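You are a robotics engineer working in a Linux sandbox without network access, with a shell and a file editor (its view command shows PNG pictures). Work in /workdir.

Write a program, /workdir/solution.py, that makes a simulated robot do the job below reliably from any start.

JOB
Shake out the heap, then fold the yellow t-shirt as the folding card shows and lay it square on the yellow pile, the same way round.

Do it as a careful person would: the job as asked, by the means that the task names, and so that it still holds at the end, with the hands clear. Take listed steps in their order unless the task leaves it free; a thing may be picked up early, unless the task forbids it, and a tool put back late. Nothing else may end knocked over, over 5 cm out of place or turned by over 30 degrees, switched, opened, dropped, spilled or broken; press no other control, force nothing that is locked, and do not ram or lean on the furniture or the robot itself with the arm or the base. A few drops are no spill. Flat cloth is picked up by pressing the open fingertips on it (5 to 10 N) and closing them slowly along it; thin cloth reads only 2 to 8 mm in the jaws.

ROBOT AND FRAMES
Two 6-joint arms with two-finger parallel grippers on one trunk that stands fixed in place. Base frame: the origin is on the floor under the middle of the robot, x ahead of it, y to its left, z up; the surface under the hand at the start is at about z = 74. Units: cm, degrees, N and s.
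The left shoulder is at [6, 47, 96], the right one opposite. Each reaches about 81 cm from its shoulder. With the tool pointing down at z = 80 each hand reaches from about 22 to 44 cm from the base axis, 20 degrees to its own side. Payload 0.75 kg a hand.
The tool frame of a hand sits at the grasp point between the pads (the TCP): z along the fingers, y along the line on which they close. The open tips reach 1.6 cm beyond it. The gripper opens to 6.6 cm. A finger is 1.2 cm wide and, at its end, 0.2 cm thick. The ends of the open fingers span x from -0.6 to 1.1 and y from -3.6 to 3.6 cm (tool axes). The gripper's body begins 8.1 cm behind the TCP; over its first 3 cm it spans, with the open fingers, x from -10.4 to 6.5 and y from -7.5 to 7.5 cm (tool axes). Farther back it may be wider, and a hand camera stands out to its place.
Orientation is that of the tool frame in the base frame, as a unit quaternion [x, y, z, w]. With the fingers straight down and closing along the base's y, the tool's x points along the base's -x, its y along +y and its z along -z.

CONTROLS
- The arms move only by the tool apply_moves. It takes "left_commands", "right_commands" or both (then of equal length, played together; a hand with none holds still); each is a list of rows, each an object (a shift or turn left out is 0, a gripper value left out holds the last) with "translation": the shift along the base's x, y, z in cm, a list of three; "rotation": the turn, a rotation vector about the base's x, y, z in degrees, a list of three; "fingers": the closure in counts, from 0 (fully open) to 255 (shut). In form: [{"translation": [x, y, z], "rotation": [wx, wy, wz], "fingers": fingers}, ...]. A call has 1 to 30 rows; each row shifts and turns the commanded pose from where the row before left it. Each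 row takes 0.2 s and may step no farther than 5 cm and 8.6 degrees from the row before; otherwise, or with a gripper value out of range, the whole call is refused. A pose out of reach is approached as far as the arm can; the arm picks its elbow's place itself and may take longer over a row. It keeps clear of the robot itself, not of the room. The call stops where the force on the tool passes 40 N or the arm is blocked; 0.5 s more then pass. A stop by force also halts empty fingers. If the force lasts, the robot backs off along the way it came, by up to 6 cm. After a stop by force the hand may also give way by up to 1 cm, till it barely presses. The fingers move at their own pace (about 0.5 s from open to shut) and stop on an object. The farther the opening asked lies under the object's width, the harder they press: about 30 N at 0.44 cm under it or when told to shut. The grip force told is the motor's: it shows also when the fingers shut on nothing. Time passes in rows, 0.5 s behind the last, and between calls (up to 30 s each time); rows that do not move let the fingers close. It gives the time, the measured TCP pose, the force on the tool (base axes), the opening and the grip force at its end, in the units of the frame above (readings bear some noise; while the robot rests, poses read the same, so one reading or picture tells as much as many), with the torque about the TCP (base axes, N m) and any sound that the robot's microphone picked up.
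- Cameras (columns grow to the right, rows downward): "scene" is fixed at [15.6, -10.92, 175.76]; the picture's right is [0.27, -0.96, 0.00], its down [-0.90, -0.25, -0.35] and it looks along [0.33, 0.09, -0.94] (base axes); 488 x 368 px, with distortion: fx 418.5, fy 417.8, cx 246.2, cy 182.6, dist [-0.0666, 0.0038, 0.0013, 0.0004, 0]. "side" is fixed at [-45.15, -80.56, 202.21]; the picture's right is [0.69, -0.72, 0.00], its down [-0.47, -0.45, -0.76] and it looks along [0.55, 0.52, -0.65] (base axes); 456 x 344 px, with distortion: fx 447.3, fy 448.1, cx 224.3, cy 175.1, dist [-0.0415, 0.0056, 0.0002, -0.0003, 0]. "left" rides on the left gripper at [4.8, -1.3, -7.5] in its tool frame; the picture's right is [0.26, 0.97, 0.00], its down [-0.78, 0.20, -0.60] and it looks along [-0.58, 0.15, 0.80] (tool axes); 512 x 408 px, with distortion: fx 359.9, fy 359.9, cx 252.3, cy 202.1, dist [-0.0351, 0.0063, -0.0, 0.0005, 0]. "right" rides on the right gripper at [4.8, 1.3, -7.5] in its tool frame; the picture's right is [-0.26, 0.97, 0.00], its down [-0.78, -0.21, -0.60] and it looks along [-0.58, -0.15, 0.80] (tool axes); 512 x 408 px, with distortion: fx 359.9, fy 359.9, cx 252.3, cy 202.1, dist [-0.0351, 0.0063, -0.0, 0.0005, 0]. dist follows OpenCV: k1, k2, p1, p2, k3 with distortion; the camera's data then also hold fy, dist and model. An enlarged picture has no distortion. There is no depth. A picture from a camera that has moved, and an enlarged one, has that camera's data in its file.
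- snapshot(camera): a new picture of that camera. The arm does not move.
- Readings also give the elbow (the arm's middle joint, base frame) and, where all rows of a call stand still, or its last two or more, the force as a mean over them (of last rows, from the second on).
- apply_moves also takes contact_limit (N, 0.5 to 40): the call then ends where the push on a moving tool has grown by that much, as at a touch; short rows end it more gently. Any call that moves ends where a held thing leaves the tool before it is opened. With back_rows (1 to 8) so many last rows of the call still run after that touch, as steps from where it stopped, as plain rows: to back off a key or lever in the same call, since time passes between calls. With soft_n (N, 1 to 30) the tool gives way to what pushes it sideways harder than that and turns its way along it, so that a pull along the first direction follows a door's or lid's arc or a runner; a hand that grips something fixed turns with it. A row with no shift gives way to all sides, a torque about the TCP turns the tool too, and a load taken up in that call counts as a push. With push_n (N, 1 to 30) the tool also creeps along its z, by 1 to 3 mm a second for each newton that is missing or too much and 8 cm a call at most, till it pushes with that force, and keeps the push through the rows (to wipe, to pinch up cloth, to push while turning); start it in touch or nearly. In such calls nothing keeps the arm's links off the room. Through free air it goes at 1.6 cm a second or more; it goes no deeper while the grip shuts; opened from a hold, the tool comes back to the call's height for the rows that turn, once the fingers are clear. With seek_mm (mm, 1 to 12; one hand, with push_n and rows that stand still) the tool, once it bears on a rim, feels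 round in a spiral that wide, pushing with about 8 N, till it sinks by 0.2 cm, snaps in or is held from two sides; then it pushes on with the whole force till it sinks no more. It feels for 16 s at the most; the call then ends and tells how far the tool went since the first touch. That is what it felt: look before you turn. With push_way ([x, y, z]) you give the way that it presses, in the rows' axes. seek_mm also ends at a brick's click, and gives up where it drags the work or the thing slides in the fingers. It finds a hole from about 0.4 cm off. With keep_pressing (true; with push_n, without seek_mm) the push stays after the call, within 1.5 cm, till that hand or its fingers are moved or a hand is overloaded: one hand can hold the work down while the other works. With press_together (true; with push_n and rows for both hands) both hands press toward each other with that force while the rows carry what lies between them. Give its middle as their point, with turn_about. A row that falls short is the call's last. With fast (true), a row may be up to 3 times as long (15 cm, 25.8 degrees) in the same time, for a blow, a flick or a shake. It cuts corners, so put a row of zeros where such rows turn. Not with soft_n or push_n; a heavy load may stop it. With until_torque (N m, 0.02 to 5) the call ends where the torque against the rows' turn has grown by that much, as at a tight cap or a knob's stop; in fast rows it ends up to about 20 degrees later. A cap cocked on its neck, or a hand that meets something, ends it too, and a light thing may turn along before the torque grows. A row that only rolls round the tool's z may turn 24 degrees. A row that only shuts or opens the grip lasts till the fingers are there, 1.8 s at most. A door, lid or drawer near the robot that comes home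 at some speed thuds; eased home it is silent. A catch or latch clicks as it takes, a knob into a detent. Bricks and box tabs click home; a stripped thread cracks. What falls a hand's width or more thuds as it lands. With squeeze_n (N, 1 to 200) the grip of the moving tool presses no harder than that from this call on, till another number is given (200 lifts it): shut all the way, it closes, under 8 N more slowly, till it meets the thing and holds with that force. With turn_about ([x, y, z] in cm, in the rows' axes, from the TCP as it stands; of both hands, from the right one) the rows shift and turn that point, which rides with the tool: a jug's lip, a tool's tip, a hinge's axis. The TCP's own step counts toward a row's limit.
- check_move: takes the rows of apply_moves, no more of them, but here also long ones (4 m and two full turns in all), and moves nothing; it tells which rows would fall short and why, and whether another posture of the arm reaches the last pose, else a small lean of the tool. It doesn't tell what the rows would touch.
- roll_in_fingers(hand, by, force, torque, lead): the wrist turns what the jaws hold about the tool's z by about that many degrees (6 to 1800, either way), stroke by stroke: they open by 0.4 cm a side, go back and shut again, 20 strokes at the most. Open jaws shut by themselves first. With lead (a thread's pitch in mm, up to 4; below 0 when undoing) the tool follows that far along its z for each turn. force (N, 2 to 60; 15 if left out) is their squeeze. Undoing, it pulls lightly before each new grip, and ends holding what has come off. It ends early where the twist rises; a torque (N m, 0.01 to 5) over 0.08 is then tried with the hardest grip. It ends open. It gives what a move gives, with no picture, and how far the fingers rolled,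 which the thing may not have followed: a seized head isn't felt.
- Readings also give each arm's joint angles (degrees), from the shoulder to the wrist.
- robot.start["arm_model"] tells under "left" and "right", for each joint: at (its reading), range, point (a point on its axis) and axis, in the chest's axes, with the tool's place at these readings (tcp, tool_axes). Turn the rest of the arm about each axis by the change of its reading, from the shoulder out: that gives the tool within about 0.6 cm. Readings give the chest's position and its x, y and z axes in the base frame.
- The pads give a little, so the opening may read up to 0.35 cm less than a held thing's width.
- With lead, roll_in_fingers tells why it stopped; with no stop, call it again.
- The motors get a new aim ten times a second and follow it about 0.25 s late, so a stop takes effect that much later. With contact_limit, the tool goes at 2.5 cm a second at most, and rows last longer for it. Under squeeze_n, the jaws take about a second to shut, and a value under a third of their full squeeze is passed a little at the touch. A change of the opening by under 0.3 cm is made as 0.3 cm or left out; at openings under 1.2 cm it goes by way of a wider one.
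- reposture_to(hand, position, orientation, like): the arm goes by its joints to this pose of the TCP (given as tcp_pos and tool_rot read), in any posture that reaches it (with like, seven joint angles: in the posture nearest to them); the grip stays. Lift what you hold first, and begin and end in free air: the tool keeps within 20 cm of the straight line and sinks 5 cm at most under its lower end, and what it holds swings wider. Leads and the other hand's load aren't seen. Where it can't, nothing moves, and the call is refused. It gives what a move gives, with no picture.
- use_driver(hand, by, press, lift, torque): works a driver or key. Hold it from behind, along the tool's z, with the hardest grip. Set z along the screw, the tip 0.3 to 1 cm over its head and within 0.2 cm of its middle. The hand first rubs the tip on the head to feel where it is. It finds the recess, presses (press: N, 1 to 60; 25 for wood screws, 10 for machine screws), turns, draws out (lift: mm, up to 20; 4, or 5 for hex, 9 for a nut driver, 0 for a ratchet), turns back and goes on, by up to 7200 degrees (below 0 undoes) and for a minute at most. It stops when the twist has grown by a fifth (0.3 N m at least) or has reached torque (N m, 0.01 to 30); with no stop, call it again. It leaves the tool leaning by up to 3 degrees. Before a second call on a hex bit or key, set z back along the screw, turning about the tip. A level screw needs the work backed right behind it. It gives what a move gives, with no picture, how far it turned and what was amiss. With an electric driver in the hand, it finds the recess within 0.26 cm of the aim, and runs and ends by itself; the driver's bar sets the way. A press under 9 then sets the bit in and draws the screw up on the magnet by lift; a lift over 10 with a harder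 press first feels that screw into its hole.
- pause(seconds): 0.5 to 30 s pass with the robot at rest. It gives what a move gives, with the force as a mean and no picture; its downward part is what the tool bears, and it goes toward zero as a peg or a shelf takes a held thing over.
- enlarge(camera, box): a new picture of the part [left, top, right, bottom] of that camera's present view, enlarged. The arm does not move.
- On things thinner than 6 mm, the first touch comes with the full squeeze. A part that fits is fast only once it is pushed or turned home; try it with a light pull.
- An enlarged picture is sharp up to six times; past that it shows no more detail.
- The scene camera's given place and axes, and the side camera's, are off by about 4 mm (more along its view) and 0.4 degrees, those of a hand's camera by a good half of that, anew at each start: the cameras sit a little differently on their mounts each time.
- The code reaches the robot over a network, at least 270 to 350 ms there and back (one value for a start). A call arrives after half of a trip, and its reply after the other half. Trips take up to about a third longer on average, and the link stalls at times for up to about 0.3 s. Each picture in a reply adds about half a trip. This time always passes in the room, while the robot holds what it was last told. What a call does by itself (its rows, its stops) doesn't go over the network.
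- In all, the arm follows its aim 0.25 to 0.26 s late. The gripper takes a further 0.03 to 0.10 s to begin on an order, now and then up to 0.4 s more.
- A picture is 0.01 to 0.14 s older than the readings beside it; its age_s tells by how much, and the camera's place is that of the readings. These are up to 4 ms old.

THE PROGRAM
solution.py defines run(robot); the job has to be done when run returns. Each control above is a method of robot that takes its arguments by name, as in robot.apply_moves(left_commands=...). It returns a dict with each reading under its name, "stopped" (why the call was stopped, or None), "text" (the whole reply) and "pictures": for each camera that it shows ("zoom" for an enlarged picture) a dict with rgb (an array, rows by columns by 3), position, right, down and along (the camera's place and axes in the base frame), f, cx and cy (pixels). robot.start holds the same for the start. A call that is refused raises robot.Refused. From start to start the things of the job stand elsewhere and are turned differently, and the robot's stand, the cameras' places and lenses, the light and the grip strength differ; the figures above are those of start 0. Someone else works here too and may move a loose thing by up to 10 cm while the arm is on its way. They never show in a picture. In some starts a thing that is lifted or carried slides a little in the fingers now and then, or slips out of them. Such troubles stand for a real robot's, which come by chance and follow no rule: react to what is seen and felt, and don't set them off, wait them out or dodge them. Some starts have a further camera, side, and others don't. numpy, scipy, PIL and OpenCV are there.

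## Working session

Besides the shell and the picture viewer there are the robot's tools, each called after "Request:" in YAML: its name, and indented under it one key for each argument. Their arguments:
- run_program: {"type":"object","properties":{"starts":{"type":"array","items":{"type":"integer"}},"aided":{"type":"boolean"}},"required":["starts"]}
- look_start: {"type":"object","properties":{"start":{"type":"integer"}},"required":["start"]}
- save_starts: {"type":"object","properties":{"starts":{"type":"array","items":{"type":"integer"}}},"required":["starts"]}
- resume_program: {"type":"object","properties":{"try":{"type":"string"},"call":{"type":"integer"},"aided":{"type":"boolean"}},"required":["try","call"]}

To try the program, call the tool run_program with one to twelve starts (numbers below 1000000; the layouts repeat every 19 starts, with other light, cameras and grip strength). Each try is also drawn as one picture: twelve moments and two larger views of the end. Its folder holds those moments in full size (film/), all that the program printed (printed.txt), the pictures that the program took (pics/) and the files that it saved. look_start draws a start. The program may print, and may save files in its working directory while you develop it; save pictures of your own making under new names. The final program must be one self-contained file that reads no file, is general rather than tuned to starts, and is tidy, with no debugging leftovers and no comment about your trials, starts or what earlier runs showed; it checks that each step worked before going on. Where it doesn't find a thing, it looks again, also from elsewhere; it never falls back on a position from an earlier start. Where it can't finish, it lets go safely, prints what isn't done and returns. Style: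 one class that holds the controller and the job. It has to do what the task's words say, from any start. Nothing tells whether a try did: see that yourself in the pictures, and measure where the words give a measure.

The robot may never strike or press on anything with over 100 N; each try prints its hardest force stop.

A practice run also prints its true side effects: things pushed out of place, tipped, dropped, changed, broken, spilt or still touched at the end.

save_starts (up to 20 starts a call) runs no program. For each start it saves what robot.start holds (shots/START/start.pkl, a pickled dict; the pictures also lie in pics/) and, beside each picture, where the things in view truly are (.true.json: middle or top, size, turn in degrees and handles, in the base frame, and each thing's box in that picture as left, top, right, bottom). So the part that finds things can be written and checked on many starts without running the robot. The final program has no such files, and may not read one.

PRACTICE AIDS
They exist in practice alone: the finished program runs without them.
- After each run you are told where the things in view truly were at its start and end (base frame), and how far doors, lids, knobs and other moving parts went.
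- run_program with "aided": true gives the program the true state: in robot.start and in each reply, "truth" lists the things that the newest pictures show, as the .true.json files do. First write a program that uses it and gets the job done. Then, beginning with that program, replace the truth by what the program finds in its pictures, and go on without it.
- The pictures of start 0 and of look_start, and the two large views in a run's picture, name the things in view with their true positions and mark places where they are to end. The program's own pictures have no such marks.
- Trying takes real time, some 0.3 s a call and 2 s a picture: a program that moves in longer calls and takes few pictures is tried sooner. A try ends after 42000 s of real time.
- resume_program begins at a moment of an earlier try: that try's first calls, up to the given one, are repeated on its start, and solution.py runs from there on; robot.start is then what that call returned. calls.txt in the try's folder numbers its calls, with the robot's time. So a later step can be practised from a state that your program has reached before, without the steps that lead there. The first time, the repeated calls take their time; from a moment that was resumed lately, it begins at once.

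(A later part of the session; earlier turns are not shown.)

```bash
cd /workdir; sed -n 1,380p src/b_job.py
```

```text
class ShirtFolder:
    """The controller and the job."""

    def __init__(self, robot):
        self.robot, self.state = robot, robot.start
        self.scene = robot.start['pictures']['scene']
        self.errors = np.zeros(len(ERROR_SIZES))
        self.aim, self.sent, self.held = {}, {}, {}
        self.view = self.shirt = self.rim = self.free = self.edge = self.right_limit = None
        self.frame = self.pile = self.pile_home = None
        for hand in HANDS:
            self.resync(hand)

    # ------------------------------------------------------------ moving

    def call(self, control, **arguments):
        reply = getattr(self.robot, control)(**arguments)
        if 'left_tcp_pos' in reply:
            self.state = reply
        return reply

    def reading(self, hand):
        rotation = Rotation.from_quat(self.state[hand + '_tool_rot'])
        direction = rotation.apply(UP)
        tip, lean = self.state[hand + '_tcp_pos'] + FINGERTIP * direction, lean_of(direction)
        twist = bearing((swing(lean).inv() * rotation).apply([-1, 0, 0]))
        return np.r_[tip, lean, outward(hand, tip) + wrap(twist - outward(hand, tip))]

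    def error(self, hand, pose):
        """What a pose that the motors read lacks, to be the pose that the scene camera sees."""
        direction = swing(pose[3:5]).apply(-UP)
        shift, turn = error_terms(hand, pose[:3], direction, self.scene['position'])
        turned = Rotation.from_rotvec(turn @ self.errors).apply(direction)
        return np.r_[shift @ self.errors, 0, lean_of(turned) - pose[3:5], 0]

    def where(self, hand):
        return self.reading(hand) + self.error(hand, self.reading(hand))

    def for_motors(self, hand, pose):
        return within_reach(hand, pose - self.error(hand, within_reach(hand, pose)))

    def resync(self, hand):
        self.sent[hand], self.aim[hand] = self.reading(hand), self.where(hand)

    def made_up(self, hand):
        """The aim that makes up for how far the soft arm trails its command."""
        return self.aim[hand] + np.r_[np.clip(self.sent[hand] - self.reading(hand), -2.2, 2.2)[:3], 0, 0, 0]

    def raised(self, hands, height):
        return {hand: self.aim[hand] + height * RISE for hand in hands}

    def carrying(self, hand, point, lean=(0, 0), twist=None):
        """A pose at point, twisted as asked or as now, as far as that is easy on the wrist."""
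        twist = self.aim[hand][5] if twist is None else twist
        return np.r_[point, lean, np.clip(twist, outward(hand, point) - 150, outward(hand, point) + 150)]

    def rows(self, leg, hands, speed):
        """Rows for one leg: it may name poses for hands, an opening and a least number of rows."""
        routes = {hand: np.vstack([self.aim[hand], leg.get(hand, self.aim[hand])]) for hand in hands}
        count = max(len(route) + int(norm(np.diff(route * (3, 3, 3, 1, 1, 1), axis=0)).sum() / 6)
                    for route in routes.values())
        paths = {hand: np.array([self.sent[hand]] + [self.for_motors(hand, pose) if hand in leg else self.sent[hand]
                                                     for pose in resampled(route, np.linspace(0, 1, count)[1:])])
                 for hand, route in routes.items()}
        steps = np.diff(list(paths.values()), axis=1)
        turns = (norm(steps[..., 3:5]) + abs(steps[..., 5])) / (21 if speed > PLAIN_SPEED else 7.5)
        effort = np.r_[0, np.cumsum(np.maximum(norm(steps[..., :3]) / speed, turns).max(0) + 1e-6)]
        marks = np.linspace(0, effort[-1], 1 + max(int(np.ceil(effort[-1])), leg.get('rows', 1)))
        rows = {}
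        for hand in hands:
            poses = resampled(paths[hand], marks, effort)
            turned = Rotation.concatenate([orientation(pose) for pose in poses])
            shifts = np.diff(poses[:, :3] - FINGERTIP * turned.apply(UP), axis=0)
            rotations = (turned[1:] * turned[:-1].inv()).as_rotvec(degrees=True)
            rows[hand] = [{'translation': shift.tolist(), 'rotation': rotation.tolist()}
                          for shift, rotation in zip(shifts, rotations)]
            if 'opening' in leg:
                opening = leg['opening'][hand] if isinstance(leg['opening'], dict) else leg['opening']
                rows[hand][0]['fingers'] = round(255 * (1 - opening / FULL_OPENING))
            self.aim[hand], self.sent[hand] = routes[hand][-1], poses[-1]
        return rows

    def move(self, *legs, speed=PLAIN_SPEED, **options):
        """Play legs one after another; speed is in cm a row. Raises if stopped or if a grip is lost."""
        hands = [hand for hand in HANDS if any(hand in leg for leg in legs)]
        parts = [self.rows(leg, hands, leg.get('speed', speed)) for leg in legs]
        rows = {hand + '_commands': [row for part in parts for row in part[hand]] for hand in hands}
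        if max(leg.get('speed', speed) for leg in legs) > PLAIN_SPEED:
            options['fast'] = True
        for first in range(0, len(rows[hands[0] + '_commands']), 30):
            self.call('apply_moves', **{name: some[first:first + 30] for name, some in rows.items()}, **options)
            if self.state['stopped']:
                break
        astray = [hand for hand in hands if norm((self.sent[hand] - self.reading(hand))[:3]) > 4.5]
        for hand in hands if self.state['stopped'] else astray:
            self.resync(hand)
        for hand in [hand for hand in self.held if self.state[hand + '_gripper_width'] < 0.02]:
            del self.held[hand]
            raise RuntimeError(f'the shirt slipped from the {hand} hand')
        expect(not self.state['stopped'], f"a move was stopped ({self.state['stopped']})")
        expect(not astray, 'a hand did not get where it was sent')

    def park(self, *hands):
        hands = hands or HANDS
        self.move({hand: self.aim[hand] + max(88 - self.aim[hand][2], 0) * RISE for hand in hands},
                  {hand: np.r_[PARKED[hand], 0, 0, outward(hand, PARKED[hand])] for hand in hands}, speed=12)

    def let_go(self, *hands, onward=(0, 0)):
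        """Open the hands, lift them off the cloth and take them out of the view.

        With onward, they first stroke over the cloth by that much.
        """
        for hand in hands:
            self.held.pop(hand, None)
        stroked = {hand: self.aim[hand] + np.r_[onward, 0, 0, 0, 0] for hand in hands}
        self.move({'opening': 3.5, 'rows': 2}, stroked, {hand: pose + 7 * RISE for hand, pose in stroked.items()}, speed=3)
        self.park(*hands)

    def press(self, hands, force, opening, sink):
        """Press the fingertips down, and open or shut them along the cloth."""
        self.move({hand: self.made_up(hand) - sink * RISE for hand in hands}, {'rows': 3}, {'opening': opening},
                  push_n=force, push_way=[0, 0, -1], squeeze_n=60)
        for hand in hands:
            self.sent[hand][2] = self.aim[hand][2] = self.reading(hand)[2] - 0.6

    def set_down(self, hands, how, way):
        if how == 'spread':
            self.held.clear()
            self.press(hands, 3, 4.0, 0.5)
        else:
            self.move({hand: self.made_up(hand) for hand in hands})
        self.let_go(*hands, onward=5 * way * (how == 'wipe'))

    def shake(self, *hands):
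        down, up = self.raised(hands, -12), self.raised(hands, 0)
        self.move(down, {}, up, {}, down, {}, up, {}, speed=14)

    # ------------------------------------------------------------ looking

    def snapshot(self, camera):
        return self.call('snapshot', camera=camera)['pictures'][camera]

    def look(self):
        """Find the pile, the shirt, and the part of the shirt's rim that shows against the table."""
        self.scene = self.snapshot('scene')
        self.view = view = top_view(self.scene)
        if 'left' not in self.held:
            pile = find_folded(top_view(self.scene, PILE_TOP), self.pile)
            self.pile = self.pile if pile is None else pile
        cloth = ndimage.binary_fill_holes(view.yellow | view.purple) & (GRID[..., 0] > ROBOT_FRONT)
        dark = view.green < 0.6 * ndimage.maximum_filter(view.green, 5 * PIXELS)
        hidden = grow(shrink(~cloth & (dark | ~view.wood), 0.4), 1.2)
        for z in (TABLE, PILE_TOP) if self.pile is not None else ():
            camera = np.array(self.scene['position'])
            spots = camera[:2] + (GRID - camera[:2]) * (camera[2] - z) / (camera[2] - TABLE)
            cover = (abs(local(spots, self.pile)) < FOLDED_HALF + 0.8).all(-1)
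            cloth, hidden = cloth & ~cover, hidden | grow(cover, 0.6)
        self.shirt = grow(largest(shrink(cloth, 0.6)), 1.0) & cloth
        self.rim = GRID[border(self.shirt) & ~hidden]

    def find_shirt(self):
        for _ in range(3):
            self.look()
            if self.shirt.sum() > 100 * PIXELS ** 2:
                return
        raise RuntimeError('the shirt is not to be seen')

    def survey(self):
        """Find the pile and the free part of the table, and learn where the hands truly are."""
        self.park()
        self.find_shirt()
        if self.pile is None:
            raise RuntimeError('the yellow pile is not to be seen')
        self.edge, turn = find_front_edge(self.view)
        if abs(turn) > 15:
            raise RuntimeError('the table does not lie in reach of both hands')
        self.free = self.view.wood | self.view.yellow | self.view.purple
        self.right_limit = self.find_right_limit()
        self.calibrate()
        if not sample(self.view.seen, [(self.edge + 8, self.right_limit - 4), (50, self.right_limit - 4)]).all():
            for y in (-25, -40, -55):
                self.move({'right': np.r_[24, y, 102, -15, 0, 0], 'opening': 0}, {}, speed=10)
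                self.free |= self.view_from_hand('right').wood & ~shrink(self.view.seen, 1)
            self.right_limit = self.find_right_limit()
            self.park('right')

    def view_from_hand(self, hand):
        picture, pose = dict(self.snapshot(hand)), self.reading(hand)
        error = self.error(hand, pose)
        turn = orientation(pose + error) * orientation(pose).inv()
        picture['position'] = pose[:3] + error[:3] + turn.apply(picture['position'] - pose[:3])
        for axis in ('right', 'down', 'along'):
            picture[axis] = turn.apply(picture[axis])
        return top_view(picture)

    def obstacles(self):
        return GRID[grow(shrink(~self.free, 1.0), 1.0) & (GRID[..., 0] > self.edge + 4)]

    def find_right_limit(self):
        x, y = self.obstacles().T
        return y[(x < 54) & (y < min(-10, GRID[self.shirt][:, 1].min() - 2))].max(initial=-65)

    def far_limit(self, right, left):
        """Where the free table ends, ahead of the robot, between two values of y."""
        x, y = self.obstacles().T
        return x[(x > 52) & (y > right) & (y < left)].min(initial=90)

    def pile_side(self):
        return self.pile[1] - half_spans(self.pile)[1] - 0.7

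    def showing_poses(self, hand):
        """Varied poses in which the scene camera sees the fingertips from the side, over the table."""
        random, camera = np.random.default_rng(0), np.array(self.scene['position'])
        side = 1 if hand == 'left' else -1
        low, high = np.array([33, -15, 88]), np.array([min(52, self.far_limit(-20, 30) - 12), 32, 92])
        backdrop = shrink(ndimage.binary_fill_holes(self.free) & (GRID[..., 0] > self.edge), 3)
        for _ in range(6000):
            tip = random.uniform(low, high) * (1, side, 1)
            lean = random.uniform(15, 55) * heading(random.uniform(0, 360))
            pose = np.r_[tip, lean, outward(hand, tip) + random.uniform(-50, 50)]
            sight = orientation(pose).inv().apply(unit(camera - tip))
            if (abs(sight[1]) > 0.7 and -0.6 < sight[0] < 0.2 and arm_can(hand, tip, lean[None])[0]
                    and sample(backdrop, camera + (tip - camera) * (camera[2] - TABLE) / (camera[2] - tip[2])) > 0.5):
                yield pose

    def calibrate(self):
        """Fit the arms' errors to where the scene camera sees the fingertips."""
        terms, measured = [], []
        for hand in HANDS:
            wanted = len(measured) + 2 * 11
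            for pose in islice(self.showing_poses(hand), 25):
                self.move({hand: pose, 'opening': 0}, {}, speed=10)
                tip, rotation = self.reading(hand)[:3], orientation(self.reading(hand))
                pixels = project(self.scene, tip + 6 * np.array([(1, 0, 0), (-1, 0, 0), (0, 1, 0), (0, -1, 0)]))
                box = np.clip([pixels.min(0), pixels.max(0)], 0, self.scene['rgb'].shape[1::-1]).astype(int)
                picture = self.call('enlarge', camera='scene', box=box.ravel().tolist())['pictures']['zoom']
                seen = find_fingertips(picture, tip, rotation)
                if seen is not None:
                    terms.extend(error_terms(hand, tip, rotation.apply(UP), self.scene['position'])[0])
                    measured.extend(seen - tip[:2])
                if len(measured) == wanted:
                    break
            self.park(hand)
        if measured:
            self.errors = fit_errors(terms, measured)
        for hand in HANDS:
            self.aim[hand] = self.sent[hand] + self.error(hand, self.sent[hand])

    # ------------------------------------------------------------ gripping cloth

    def pinches(self, hand, corner, deeper=0.0, closing=None, opening=3.5, margin=0.6, inset=1.2, least_turn=-96):
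        """Poses near a corner with both fingertips level on the cloth, each with its cost and bulk.

        closing is the bearing along which the fingers should close; margin and inset are
        how far inside the rim the fingertips and the middle between them must be.
        """
        depth, leans = depth_in(self.shirt) - deeper, np.arange(-10, 47, 2.0)
        spots = GRID[(norm(GRID - corner) < 5.5 + 2 * deeper) & (depth >= inset) & (GRID[..., 0] > self.edge + 1.2)][::2]
        error = self.error(hand, within_reach(hand, np.r_[corner, TABLE, 0, 0, 0]))[:3]
        for turn in np.arange(least_turn, 101, 8.0):
            twist = outward(hand, corner) + turn
            jaw = heading(twist + 90) * opening / 2
            fit = spots[np.minimum(sample(depth, spots + jaw), sample(depth, spots - jaw)) >= margin]
            tips = np.column_stack([fit, np.full(len(fit), TABLE)])
            askew = 0 if closing is None else abs(wrap(twist + 90 - closing, 180))
            cost = norm(fit - corner)[:, None] + 0.02 * abs(leans) + 0.003 * abs(turn) + 0.03 * askew
            cost[~arm_can(hand, tips[:, None] - error, leans[:, None] * heading(twist), 58.2)] = np.inf
            if np.isfinite(cost).any():
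                spot, lean = np.unravel_index(cost.argmin(), cost.shape)
                pose = np.r_[tips[spot], leans[lean] * heading(twist), twist]
                yield SimpleNamespace(cost=cost.min(), pose=pose, bulk=bulk(hand, pose))

    def aimed_pinches(self, hand, spot, outer, tilt=0, leeway=30, turns=(-110, 110), lean=0):
        """Poses at a spot that close along the bearing outer, with the finger on that side lower by tilt."""
        tip = at(spot, TABLE)
        error, leans = self.error(hand, within_reach(hand, np.r_[tip, 0, 0, 0]))[:3], np.arange(-40, 51, 2.0)
        for turn in np.arange(turns[0], turns[1] + 1, 3.0):
            twist = outward(hand, spot) + turn
            askew = wrap(twist + 90 - outer, 180)
            vectors = leans[:, None] * heading(twist) - tilt * heading(outer + askew)
            cost = ((leans - lean) / 30) ** 2 + 0.001 * abs(turn) + (askew / 25) ** 2
            possible = np.flatnonzero(arm_can(hand, tip - error, vectors, 58.2) & (abs(askew) <= leeway))
            for index in possible[cost[possible].argsort()][::3]:
                pose = np.r_[tip, vectors[index], twist]
                if off_deck(pose) > 1:
                    yield SimpleNamespace(cost=cost[index], pose=pose, bulk=bulk(hand, pose))

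    def plan_pinch(self, corners, deeper=0.0, **manner):
        return self.choose({hand: self.pinches(hand, corner, deeper, **manner) for hand, corner in corners.items()})

    def choose(self, corners):
        """The best of the hands' poses that keep the arms apart, or None."""
        options = list(corners.values())
        holding = [bulk(hand, self.aim[hand]) for hand in self.held]
        for choice in sorted(product(*options), key=lambda some: sum(option.cost for option in some)):
            arms = holding + [option.bulk for option in choice]
            if len(arms) < 2 or clearance(*arms) > 0.5:
                return {hand: option.pose for hand, option in zip(corners, choice)}
        return None

    def pinch(self, grips, opening, force, thickness):
        """Press the open fingertips on the cloth and close them along it."""
        def above(height):
            return {hand: grip + height * RISE for hand, grip in grips.items()}

        self.move({**above(12), 'opening': opening, 'speed': 12}, {}, {**above(1.8 + thickness), 'speed': 3.5})
        self.press(grips, force, 0, 0.9)

    def take(self, find_corners, opening=3.5, force=6, thickness=0.0, **manner):
        """Pinch the corners that are found for the hands; after a miss, look again and reach further in."""
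        for attempt in range(4):
            corners = {hand: corner for hand, corner in find_corners().items() if hand not in self.held}
            opening = max(opening, 2.5 + 0.5 * attempt)
            grips = self.plan_pinch(corners, 0.4 * attempt, opening=opening, **manner)
            expect(grips, 'a corner of the shirt is out of reach')
            self.pinch(grips, opening, force, thickness)
            for hand in grips:
                if 0.14 < self.state[hand + '_gripper_width'] < 2:
                    self.held[hand] = self.where(hand)[:2] - corners[hand]
            missed = [hand for hand in grips if hand not in self.held]
            if not missed:
                return
            self.let_go(*missed)
            self.find_shirt()
        raise RuntimeError('the fingers did not catch the cloth')

    # ------------------------------------------------------------ shaking out

    def shake_out(self):
        """Go from corner to corner until the hands hold one side of the shirt, and lay it face down."""
        self.take_loose_corner()
        for _ in range(5):
            self.hang_and_trail()
            self.take(lambda: {'left': furthest(GRID[self.shirt], (0, 1))})
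            self.hang_and_drape()
            span = GRID[self.shirt][:, 1].min(), self.where('left')[1]
            self.take(lambda: {'right': furthest(GRID[self.shirt], heading(35))})
            sleeve_and_hem = self.where('right')[1] > np.average(span, weights=(0.55, 0.45))
            if sleeve_and_hem and self.lay_face_down():
                return
            if len(self.held) < 2:
                break
            self.move({'left': self.carrying('left', at(self.aim['left'] + (6, 0, 0, 0, 0, 0), TABLE + 2))})
            self.let_go('left')
        raise RuntimeError('the shirt did not come to lie open')

    def take_loose_corner(self):
        self.find_shirt()
        corner = loose_corner(self.shirt)
        grips = self.plan_pinch({'right': corner})
        if grips is None or norm(grips['right'][:2] - corner) > 3.3:
            self.take(lambda: {'left': loose_corner(self.shirt)})
            x = max(38, self.edge + 12)
            route = [(x, 5, 112), (x, -14, 112), (x, -14, 94)]
            self.move({**self.raised(['left'], 8), 'speed': 4}, *({'left': self.carrying('left', p)} for p in route),
                      {'left': self.carrying('left', (x, 3, TABLE + 2)), 'speed': 4}, speed=7)
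            self.let_go('left')
            self.find_shirt()
            self.take(lambda: {'right': furthest(GRID[self.shirt], (0, 1))})
        else:
            self.take(lambda: {'right': loose_corner(self.shirt)})

    def hang_and_trail(self):
        """Shake the shirt by one corner, then trail it over the table so that its lowest corner lies free."""
        x, first = max(40, self.edge + 14), min(self.pile_side() - 4, 10)
        last = max(first - 50, self.right_limit + 3)
        self.move({**self.raised(['right'], 8), 'speed': 4}, {'right': self.carrying('right', (41, -15, 142))}, speed=10)
        self.shake('right')
        self.move({'right': self.carrying('right', (x, first, 132)), 'speed': 7}, {},
                  {'right': self.carrying('right', (x, first, 125))},
                  {'right': self.carrying('right', (x, last, TABLE + 65 - first + last))})
        self.find_shirt()

    def hang_and_drape(self):
        """Shake the shirt by two opposite corners and drape it so that a third lies free."""
        gap = np.clip(norm((self.where('left') - self.where('right'))[:3]) + 6, 30, 49.5)
        y = min(self.pile_side() - 3, max(8, self.right_limit + 55))
```

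```bash
cd /workdir; sed -n 380,712p src/b_job.py
```

```text
        def both(x, z, slack=0):
            return {'left': self.carrying('left', (x, y, z)), 'right': self.carrying('right', (x, y - gap + slack, z))}

        self.move({**self.raised(['left'], 6), 'speed': 3}, both(44, 100), both(46, 124), speed=8)
        self.shake(*HANDS)
        self.move(both(min(62, self.far_limit(y - gap + 10, y + 5) - 4), 109), both(self.edge + 4, 90),
                  both(self.edge + 3, TABLE + 3, 2))
        self.let_go('right')
        self.find_shirt()

    def lying_place(self):
        """The frame in which the flat shirt fits between the things on the table, its collar to the right."""
        y = max(self.right_limit + 49.5, min(self.pile_side() - 6, 6))
        in_reach = SHOULDER['right'][0] + np.sqrt(max(72.5 ** 2 - (y - 1 - SHOULDER['right'][1]) ** 2, 0)) - 8.5
        x = max(self.edge + 13, min(40, in_reach, self.far_limit(y - 8, y + 4) - 22))
        return np.array([x, y + HEM_CORNER[1], -90.0])

    def lay_face_down(self):
        """Lay the shirt out by one side, then by the other, until it lies flat and face down."""
        self.lay_flat(self.FIRST_GAP, True)
        for turn in range(5):
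            self.find_shirt()
            if not self.lies_open():
                return False
            if turn and (self.view.purple & self.shirt).sum() < 8 * PIXELS ** 2 and self.lies_flat():
                return True
            self.let_go(*HANDS)
            self.find_shirt()
            self.take(self.far_corners, **self.LAY_PINCH)
            left, right = self.own_grips().values()
            self.lay_flat(min(norm(left - right), norm((self.where('left') - self.where('right'))[:3]) + 2) - self.SLACK)
        return False

    def own_grips(self):
        """Where on the flat shirt the hands have just taken its far side."""
        return {hand: corner + axes(self.frame[2]) @ self.held[hand] for hand, corner in zip(HANDS, (HEM_CORNER, SLEEVE_TIP))}

    def lay_flat(self, gap, shaken=False):
        """Hang the shirt by a sleeve and a hem corner, and unroll it on the table toward the robot."""
        self.frame = frame = self.lying_place()
        ends = {'left': place((-13.5, -33), frame), 'right': place((-23, 0), frame)}
        way = heading(frame[2] - 90 - self.SLANT)
        first, last = way @ place(SLEEVE_TIP, frame), way @ ends['right']
        ahead = min(61, self.far_limit(ends['left'][1] - 14, ends['left'][1] + 2) - 3)
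        twists = {'left': self.aim['left'][5] + self.UNWIND * shaken, 'right': self.aim['right'][5]}

        def stage(contact, lift=0.0, back=0.0):
            points = {}
            for hand in HANDS:
                hanging = max(way @ ends[hand] - contact, 0)
                drag = self.DRAG * min((last - contact) / 22, 1)
                points[hand] = at(ends[hand] - way * (hanging + drag - back), TABLE + 1.5 + hanging + lift)
            left, right = points['left'], points['right']
            left[0] = min(left[0], ahead)
            right += max(ROBOT_FRONT + 1.5 - right[0], 0) * np.array([1, 0, 1.5])
            left, right = (within_reach(hand, np.r_[points[hand], 0, 0, 0])[:3] for hand in HANDS)
            right[1] = left[1] - np.sqrt(max(gap ** 2 - (right - left)[0] ** 2 - (right - left)[2] ** 2, 400))
            return {hand: self.carrying(hand, point, twist=twists[hand]) for hand, point in zip(HANDS, (left, right))}

        self.move({**self.raised(HANDS, 5), 'speed': 3}, stage(first, 13, 24) if shaken else stage(first, 5), speed=7)
        if shaken:
            self.shake(*HANDS)
        stages = [stage(contact) for contact in np.linspace(first, last, 25)]
        self.move(stage(first, 5), {'rows': 2}, {hand: [poses[hand] for poses in stages] for hand in HANDS}, speed=4)

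    SLANT, DRAG, FIRST_GAP, SLACK, UNWIND = 0, 5, 32, 2.5, 0

    def far_corners(self):
        own = local(GRID[self.shirt], self.frame)
        return {'left': place(furthest(own[own[:, 1] < -15], (1, -1)), self.frame),
                'right': place(furthest(own, (1, 0.1)), self.frame)}

    def lies_open(self):
        own = local(GRID[self.shirt], self.frame)
        if len(own) < 750 * PIXELS ** 2 or own[:, 1].min() > -20:
            return False
        corners = {hand: local(corner, self.frame) for hand, corner in self.far_corners().items()}
        return norm(corners['left'] - HEM_CORNER) < 18 and norm(corners['right'] - SLEEVE_TIP) < 12

    def lies_flat(self):
        """Fit the frame to the shirt's body, and tell whether that has its proper shape."""
        for _ in range(2):
            u, v = local(self.rim, self.frame).T
            body = self.rim[(u > -12) & ((u < 15) | (v < -10))]
            self.frame, distances = register(body, traced(OUTLINE), self.frame)
        self.flatness = np.mean(distances < 1.2)
        return self.flatness > self.FLAT

    FLAT = 0.0

    # ------------------------------------------------------------ folding

    def edge_at(self, side, low, high):
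        """Where the cloth ends on one side of the frame's middle line, between two places along it."""
        own = local(GRID[self.shirt], self.frame)
        return side * np.median([(side * own[abs(own[:, 1] - v) < 0.3, 0]).max(initial=0)
                                 for v in np.linspace(low, high, 9)])

    def side_edge(self, side):
        """How far from the middle line a side of the shirt runs, at the hem and at the sleeve."""
        u, v = local(self.rim, self.frame).T
        beside = (side * u > 6) & (v > -31) & (v < 6)
        expect(np.ptp(np.r_[v[beside], -12]) > 10, 'a side of the shirt is not to be seen')
        slope, at_sleeve = siegelslopes(side * u[beside], v[beside])
        return np.array([at_sleeve - 33 * slope, at_sleeve])

    def fold_over(self, side, grips, lines, lean, height, release):
        """Fold a side in along a line that lies so far from the middle at the hem and at the sleeve.

        The hands stop short of the end, and go the rest of the way by what the camera sees.
        """
        across = side * axes(self.frame[2])[0]
        flaps = np.array([grips[hand][0] for hand in HANDS]) - lines
        ends = {hand: place((side * (line - flap + self.LOOP + short), grips[hand][1]), self.frame)
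                for hand, line, flap, short in zip(HANDS, lines, flaps, (0, 2.5))}
        self.move({hand: arc(self.aim[hand], self.carrying(hand, at(ends[hand], TABLE + z), lean * across), 0.45 * flap + 1)
                   for hand, flap, z in zip(HANDS, flaps, (min(height, 2), height))}, speed=3)
        self.find_shirt()
        further = np.clip(1.8 * (self.side_edge(side) - lines), (-1, -1), (3, 6))
        self.move({hand: self.aim[hand] - np.r_[length * across, 0, 0, 0, 0] for hand, length in zip(HANDS, further)}, speed=2)
        self.set_down(HANDS, release, -across)
        self.find_shirt()
        expect(abs(self.side_edge(side) - lines).max() < 2, 'a side did not fold along its line')

    LOOP, NEAR, FAR = 2.0, (0, 2, 'plain'), (30, 4, 'plain')
    LAY_PINCH = SIDE_PINCH = dict(closing=0, opening=2.6, margin=0.3, inset=0.9)
    HEM_PINCH = EDGE_PINCH = dict(closing=90)
    LINES = np.array([9.5, 10.3])

    def fold_near_side(self):
        grips = {'left': (13.5, -33.8), 'right': (23, -0.3)}
        self.fold_over(-1, grips, self.LINES, *self.NEAR)

    def fold_far_side(self):
        lines = np.clip(2 * self.LINES - self.side_edge(-1), 8.5, 12)
        self.take(self.far_corners, **self.SIDE_PINCH)
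        grips = {hand: local(self.where(hand), self.frame) - (1, 0) for hand in HANDS}
        self.fold_over(1, grips, lines, *self.FAR)

    def lower_corners(self):
        own = local(GRID[self.shirt], self.frame)
        return {'left': place(furthest(own, (-1, -1)), self.frame), 'right': place(furthest(own, (1, -1)), self.frame)}

    def ends(self):
        """Where the cloth ends toward its hem and toward its collar."""
        own = local(GRID[self.shirt], self.frame)
        strips = [own[abs(own[:, 0] - u) < 0.3, 1] for u in np.linspace(-7, 7, 15)]
        return np.median([v.min(initial=0) for v in strips]), np.percentile([v.max(initial=0) for v in strips], 85)

    def fold_hem(self):
        """Draw the strip by its hem to where both hands reach its collar, and fold the hem up to that."""
        (hem, collar), strip = self.ends(), local(self.rim, self.frame)
        offset = sum(self.edge_at(side, -4, 6) - self.edge_at(side, hem + 3, hem + 9) for side in (1, -1)) / 2
        self.take(self.lower_corners, thickness=0.5, **self.HEM_PINCH)
        own = {hand: local(self.where(hand), self.frame) for hand in HANDS}
        fold = collar - self.LENGTH
        goals = {hand: (u + offset, 2 * fold - v - self.HEM_SHORT) for hand, (u, v) in own.items()}
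        grips, toward_hem = {hand: self.aim[hand].copy() for hand in HANDS}, -axes(self.frame[2])[1]

        def room(hand, point, reach):
            lengths = np.arange(0, 40, 0.25)
            return lengths[norm(point + lengths[:, None] * toward_hem - SHOULDER[hand][:2]) < reach]

        needed = room('left', place(goals['left'], self.frame), 68.5).min(initial=39)
        shift = min(room('right', grips['right'][:2], 75.5).max(initial=0), max(needed - 6, 0))
        height = np.clip((needed - shift + 4.3) / 0.72, 14, 27)
        self.move({hand: grip + np.r_[0.2 * shift * toward_hem, 0.5 * height, 0, 0, 0] for hand, grip in grips.items()},
                  {hand: grip + np.r_[shift * toward_hem, height, 0, 0, 0] for hand, grip in grips.items()}, speed=3)
        self.find_shirt()
        self.follow_collar(strip[strip[:, 1] > -8], shift + 0.72 * height - 4.3, toward_hem)
        self.move(*({hand: self.carrying(hand, at(place((u, v - before), self.frame), TABLE + z), grips[hand][3:5])
                     for hand, (u, v) in goals.items()}
                    for before, z in ((17, min(height, 17)), (9, 11), (3, 6), (0, 4))), speed=3.5)
        self.find_shirt()
        u, v = local(self.rim, self.frame).T
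        seen = v[(abs(u) < 8.5) & (abs(v - fold) < 6)]
        further = np.clip(1.8 * (fold - np.median(seen)), -1, 5) if len(seen) > 10 else 2.5
        self.move({hand: self.aim[hand] - np.r_[further * toward_hem, 0, 0, 0, 0] for hand in HANDS}, speed=2)
        self.set_down(HANDS, 'plain', -toward_hem)
        self.find_shirt()
        low, high = self.ends()
        expect(abs(high - low - self.LENGTH) < 3, 'the hem did not fold to the right length')

    LENGTH, HEM_SHORT = 23.5, 5.5

    def follow_collar(self, outline, expected, way):
        """Move the frame along with the collar end, which has been drawn about so far."""
        best = -np.inf
        for guess in [self.frame + np.r_[(expected + extra) * way, 0] for extra in (0, -3, 3, -6, 6)]:
            own = local(self.rim, guess)
            points = self.rim[(own[:, 1] > -2) & (abs(own[:, 0]) < 14)]
            if len(points) > 20:
                frame, distances = register(points, outline, guess, 30)
                score = np.exp(-(distances / 0.6) ** 2).sum()
            else:
                frame, score = guess, 0
            if score > best:
                found, best = frame, score
        self.frame = found

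    # ------------------------------------------------------------ stacking

    def pusher(self, way, length, turn, overhang):
        """The hand and the poses that push the pile by a side, or None.

        overhang is how far the fingers' face may lean over the pile.
        """
        side = round(wrap(way - self.pile[2]) / 90) % 2
        lever = -130 * np.radians(turn) / length
        if abs(lever) > FOLDED_HALF[side] - 4.5:
            return None
        spots = []
        for share, gap in ((0, 3.5), (0, 0.6), (0.33, 0.6), (0.67, 0.6), (1, 0.6), (1, 3.5)):
            middle, now = after_push(self.pile, way, share * length, share * turn)[:2], way + share * turn
            spots.append(np.r_[middle - (FOLDED_HALF[1 - side] + gap) * heading(now) + lever * heading(now + 90), now])
        if heading(way)[0] < -0.7 and spots[0][0] + 4 > self.far_limit(spots[0][1] - 5, spots[0][1] + 5):
            return None
        for tilt in range(-12, overhang + 1, 4):
            for hand, facing, lean in (('left', 180, tilt), ('right', 0, 30 - tilt)):
                turns = [wrap(now + facing - outward(hand, (x, y))) for x, y, now in spots]
                poses = [np.r_[x, y, TABLE + 1.1, lean * heading(now + facing), outward(hand, (x, y)) + turned]
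                         for (x, y, now), turned in zip(spots, turns)]
                if max(np.abs(turns)) < 160 and all(arm_can(hand, p[:3], p[None, 3:5], 58.0)[0] for p in poses):
                    return hand, poses
        return None

    def slide_pile(self, shortfall, enough, overhang, keep_left_of=-np.inf):
        """Push the pile until the shortfall of its frame is small enough. Returns whether it is."""
        for _ in range(6):
            if shortfall(self.pile) <= enough:
                return True
            options = []
            for push in product(self.pile[2] + np.arange(0, 360, 90), np.arange(2, 26, 1.5), np.arange(-36, 37, 4)):
                end = after_push(self.pile, *push)
                low = end[:2] - half_spans(end)
                if low[0] > self.edge - 1.5 and low[1] > keep_left_of and shortfall(end) < shortfall(self.pile) - 0.7:
                    options.append((shortfall(end) + 0.04 * push[1] + 0.015 * abs(push[2]), push))
            plan = next(filter(None, (self.pusher(*push, overhang) for _, push in sorted(options))), None)
            if plan is None:
                break
            hand, poses = plan
            self.move({hand: poses[0] + 14 * RISE, 'opening': FULL_OPENING, 'speed': 10}, {}, {hand: poses[0] + RISE})
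            sag = (self.made_up(hand) - self.aim[hand]) * RISE
            self.move({hand: poses[0] + sag}, {hand: [pose + sag for pose in poses[1:-1]], 'speed': 1.3},
                      {hand: poses[-1] + sag})
            self.park(hand)
            self.look()
        return shortfall(self.pile) <= enough

    def stack(self):
        """Turn the folded shirt over in the air and lay it on the pile, which is drawn into reach for that."""
        def beyond_reach(pile):
            return max(norm(place((-8.5, FOLDED_HALF[1] + 2), pile) - SHOULDER['right'][:2]) - 73.5, 0)

        hands = self.STACK_HANDS
        if len(hands) == 2:
            self.pile_home = self.pile.copy()
            expect(self.slide_pile(beyond_reach, 2.5, 24, GRID[self.shirt][:, 1].max() + 1.5),
                   'the pile is out of reach of the right hand')
        fold, collar = self.ends()
        middle = sum(self.edge_at(side, fold + 2, collar - 5) for side in (1, -1)) / 2
        self.take(self.lower_corners if len(hands) == 2 else lambda: {'left': place((middle, fold), self.frame)},
                  thickness=1.0, least_turn=-16, **self.EDGE_PINCH)
        own = {hand: local(self.where(hand), self.frame) - (middle, fold) for hand in hands}
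        start, length = np.r_[place((middle, fold), self.frame), self.frame[2]], collar - fold
        grips = {hand: self.aim[hand].copy() for hand in hands}

        def holding(frame, z, lean):
            """The hands' poses when the frame lies on the fold and faces the way that the collar once did."""
            return {hand: self.carrying(hand, at(place(own[hand] * (1, 0), frame), z), -lean * heading(frame[2]),
                                        grips[hand][5] + frame[2] - start[2]) for hand in hands}

        def on_pile(along):
            return np.r_[place((0, along), self.pile), start[2] + wrap(self.pile[2] + 180 - start[2])]

        high, end = PILE_TOP + length + 4, self.STUB - length / 2
        swing_round = [holding(start + share * (on_pile(length / 2 + 2) - start), high, 20 * share)
                       for share in np.linspace(0.1, 1, 10)]
        self.move({**self.raised(hands, 3), 'speed': 1.5}, holding(start + np.r_[6 * heading(start[2]), 0], high - 8, 0),
                  holding(start, high, 0), {hand: [poses[hand] for poses in swing_round] for hand in hands}, speed=3.5)
        self.move({hand: self.made_up(hand) for hand in hands})
        self.note('hang')
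        self.move(holding(on_pile(length / 2 + 2), PILE_TOP + length, 20),
                  holding(on_pile(end + 3), PILE_TOP + 4, self.LAY_LEAN),
                  holding(on_pile(end), PILE_TOP + 2.3, self.LAY_LEAN), speed=2.5)
        self.note('down')
        self.set_down(hands, self.STACK_RELEASE, -heading(self.pile[2]))

    STUB, LAY_LEAN, STACK_HANDS, STACK_RELEASE = 0.5, 30, HANDS, 'plain'

    def note(self, tag):
        pass

    def return_pile(self):
        def out_of_place(pile):
            return norm(pile[:2] - self.pile_home[:2]) + 0.12 * abs(wrap(pile[2] - self.pile_home[2]))

        if self.pile_home is not None:
            self.look()
            if not self.slide_pile(out_of_place, 2.5, -4):
                print('The pile is not quite back in its place.')
            self.pile_home = None

    # ------------------------------------------------------------ the job

    def give_up_grip(self):
        """Lay whatever is held on the free part of the table, and take the hands away."""
        if self.held:
            x, hands = max(38, self.edge + 12), list(self.held)
            places = {'left': -6, 'right': -24} if len(hands) == 2 else {hands[0]: -14}
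            with suppress(RuntimeError):
                self.move({hand: self.aim[hand] + max(120 - self.aim[hand][2], 0) * RISE for hand in hands},
                          {hand: self.carrying(hand, (x, places[hand], 120)) for hand in hands},
                          {hand: self.carrying(hand, (x, places[hand], 92)) for hand in hands},
                          {hand: self.carrying(hand, (x, places[hand] + 14, TABLE + 2.5)) for hand in hands})
        self.let_go(*HANDS)

    def run(self):
        self.survey()
        for _ in range(3):
            try:
                self.shake_out()
                self.fold_near_side()
                self.fold_far_side()
                self.fold_hem()
                self.stack()
                self.return_pile()
                return
            except RuntimeError as trouble:
                print(f'Starting again: {trouble}.')
                self.give_up_grip()
                self.return_pile()
```

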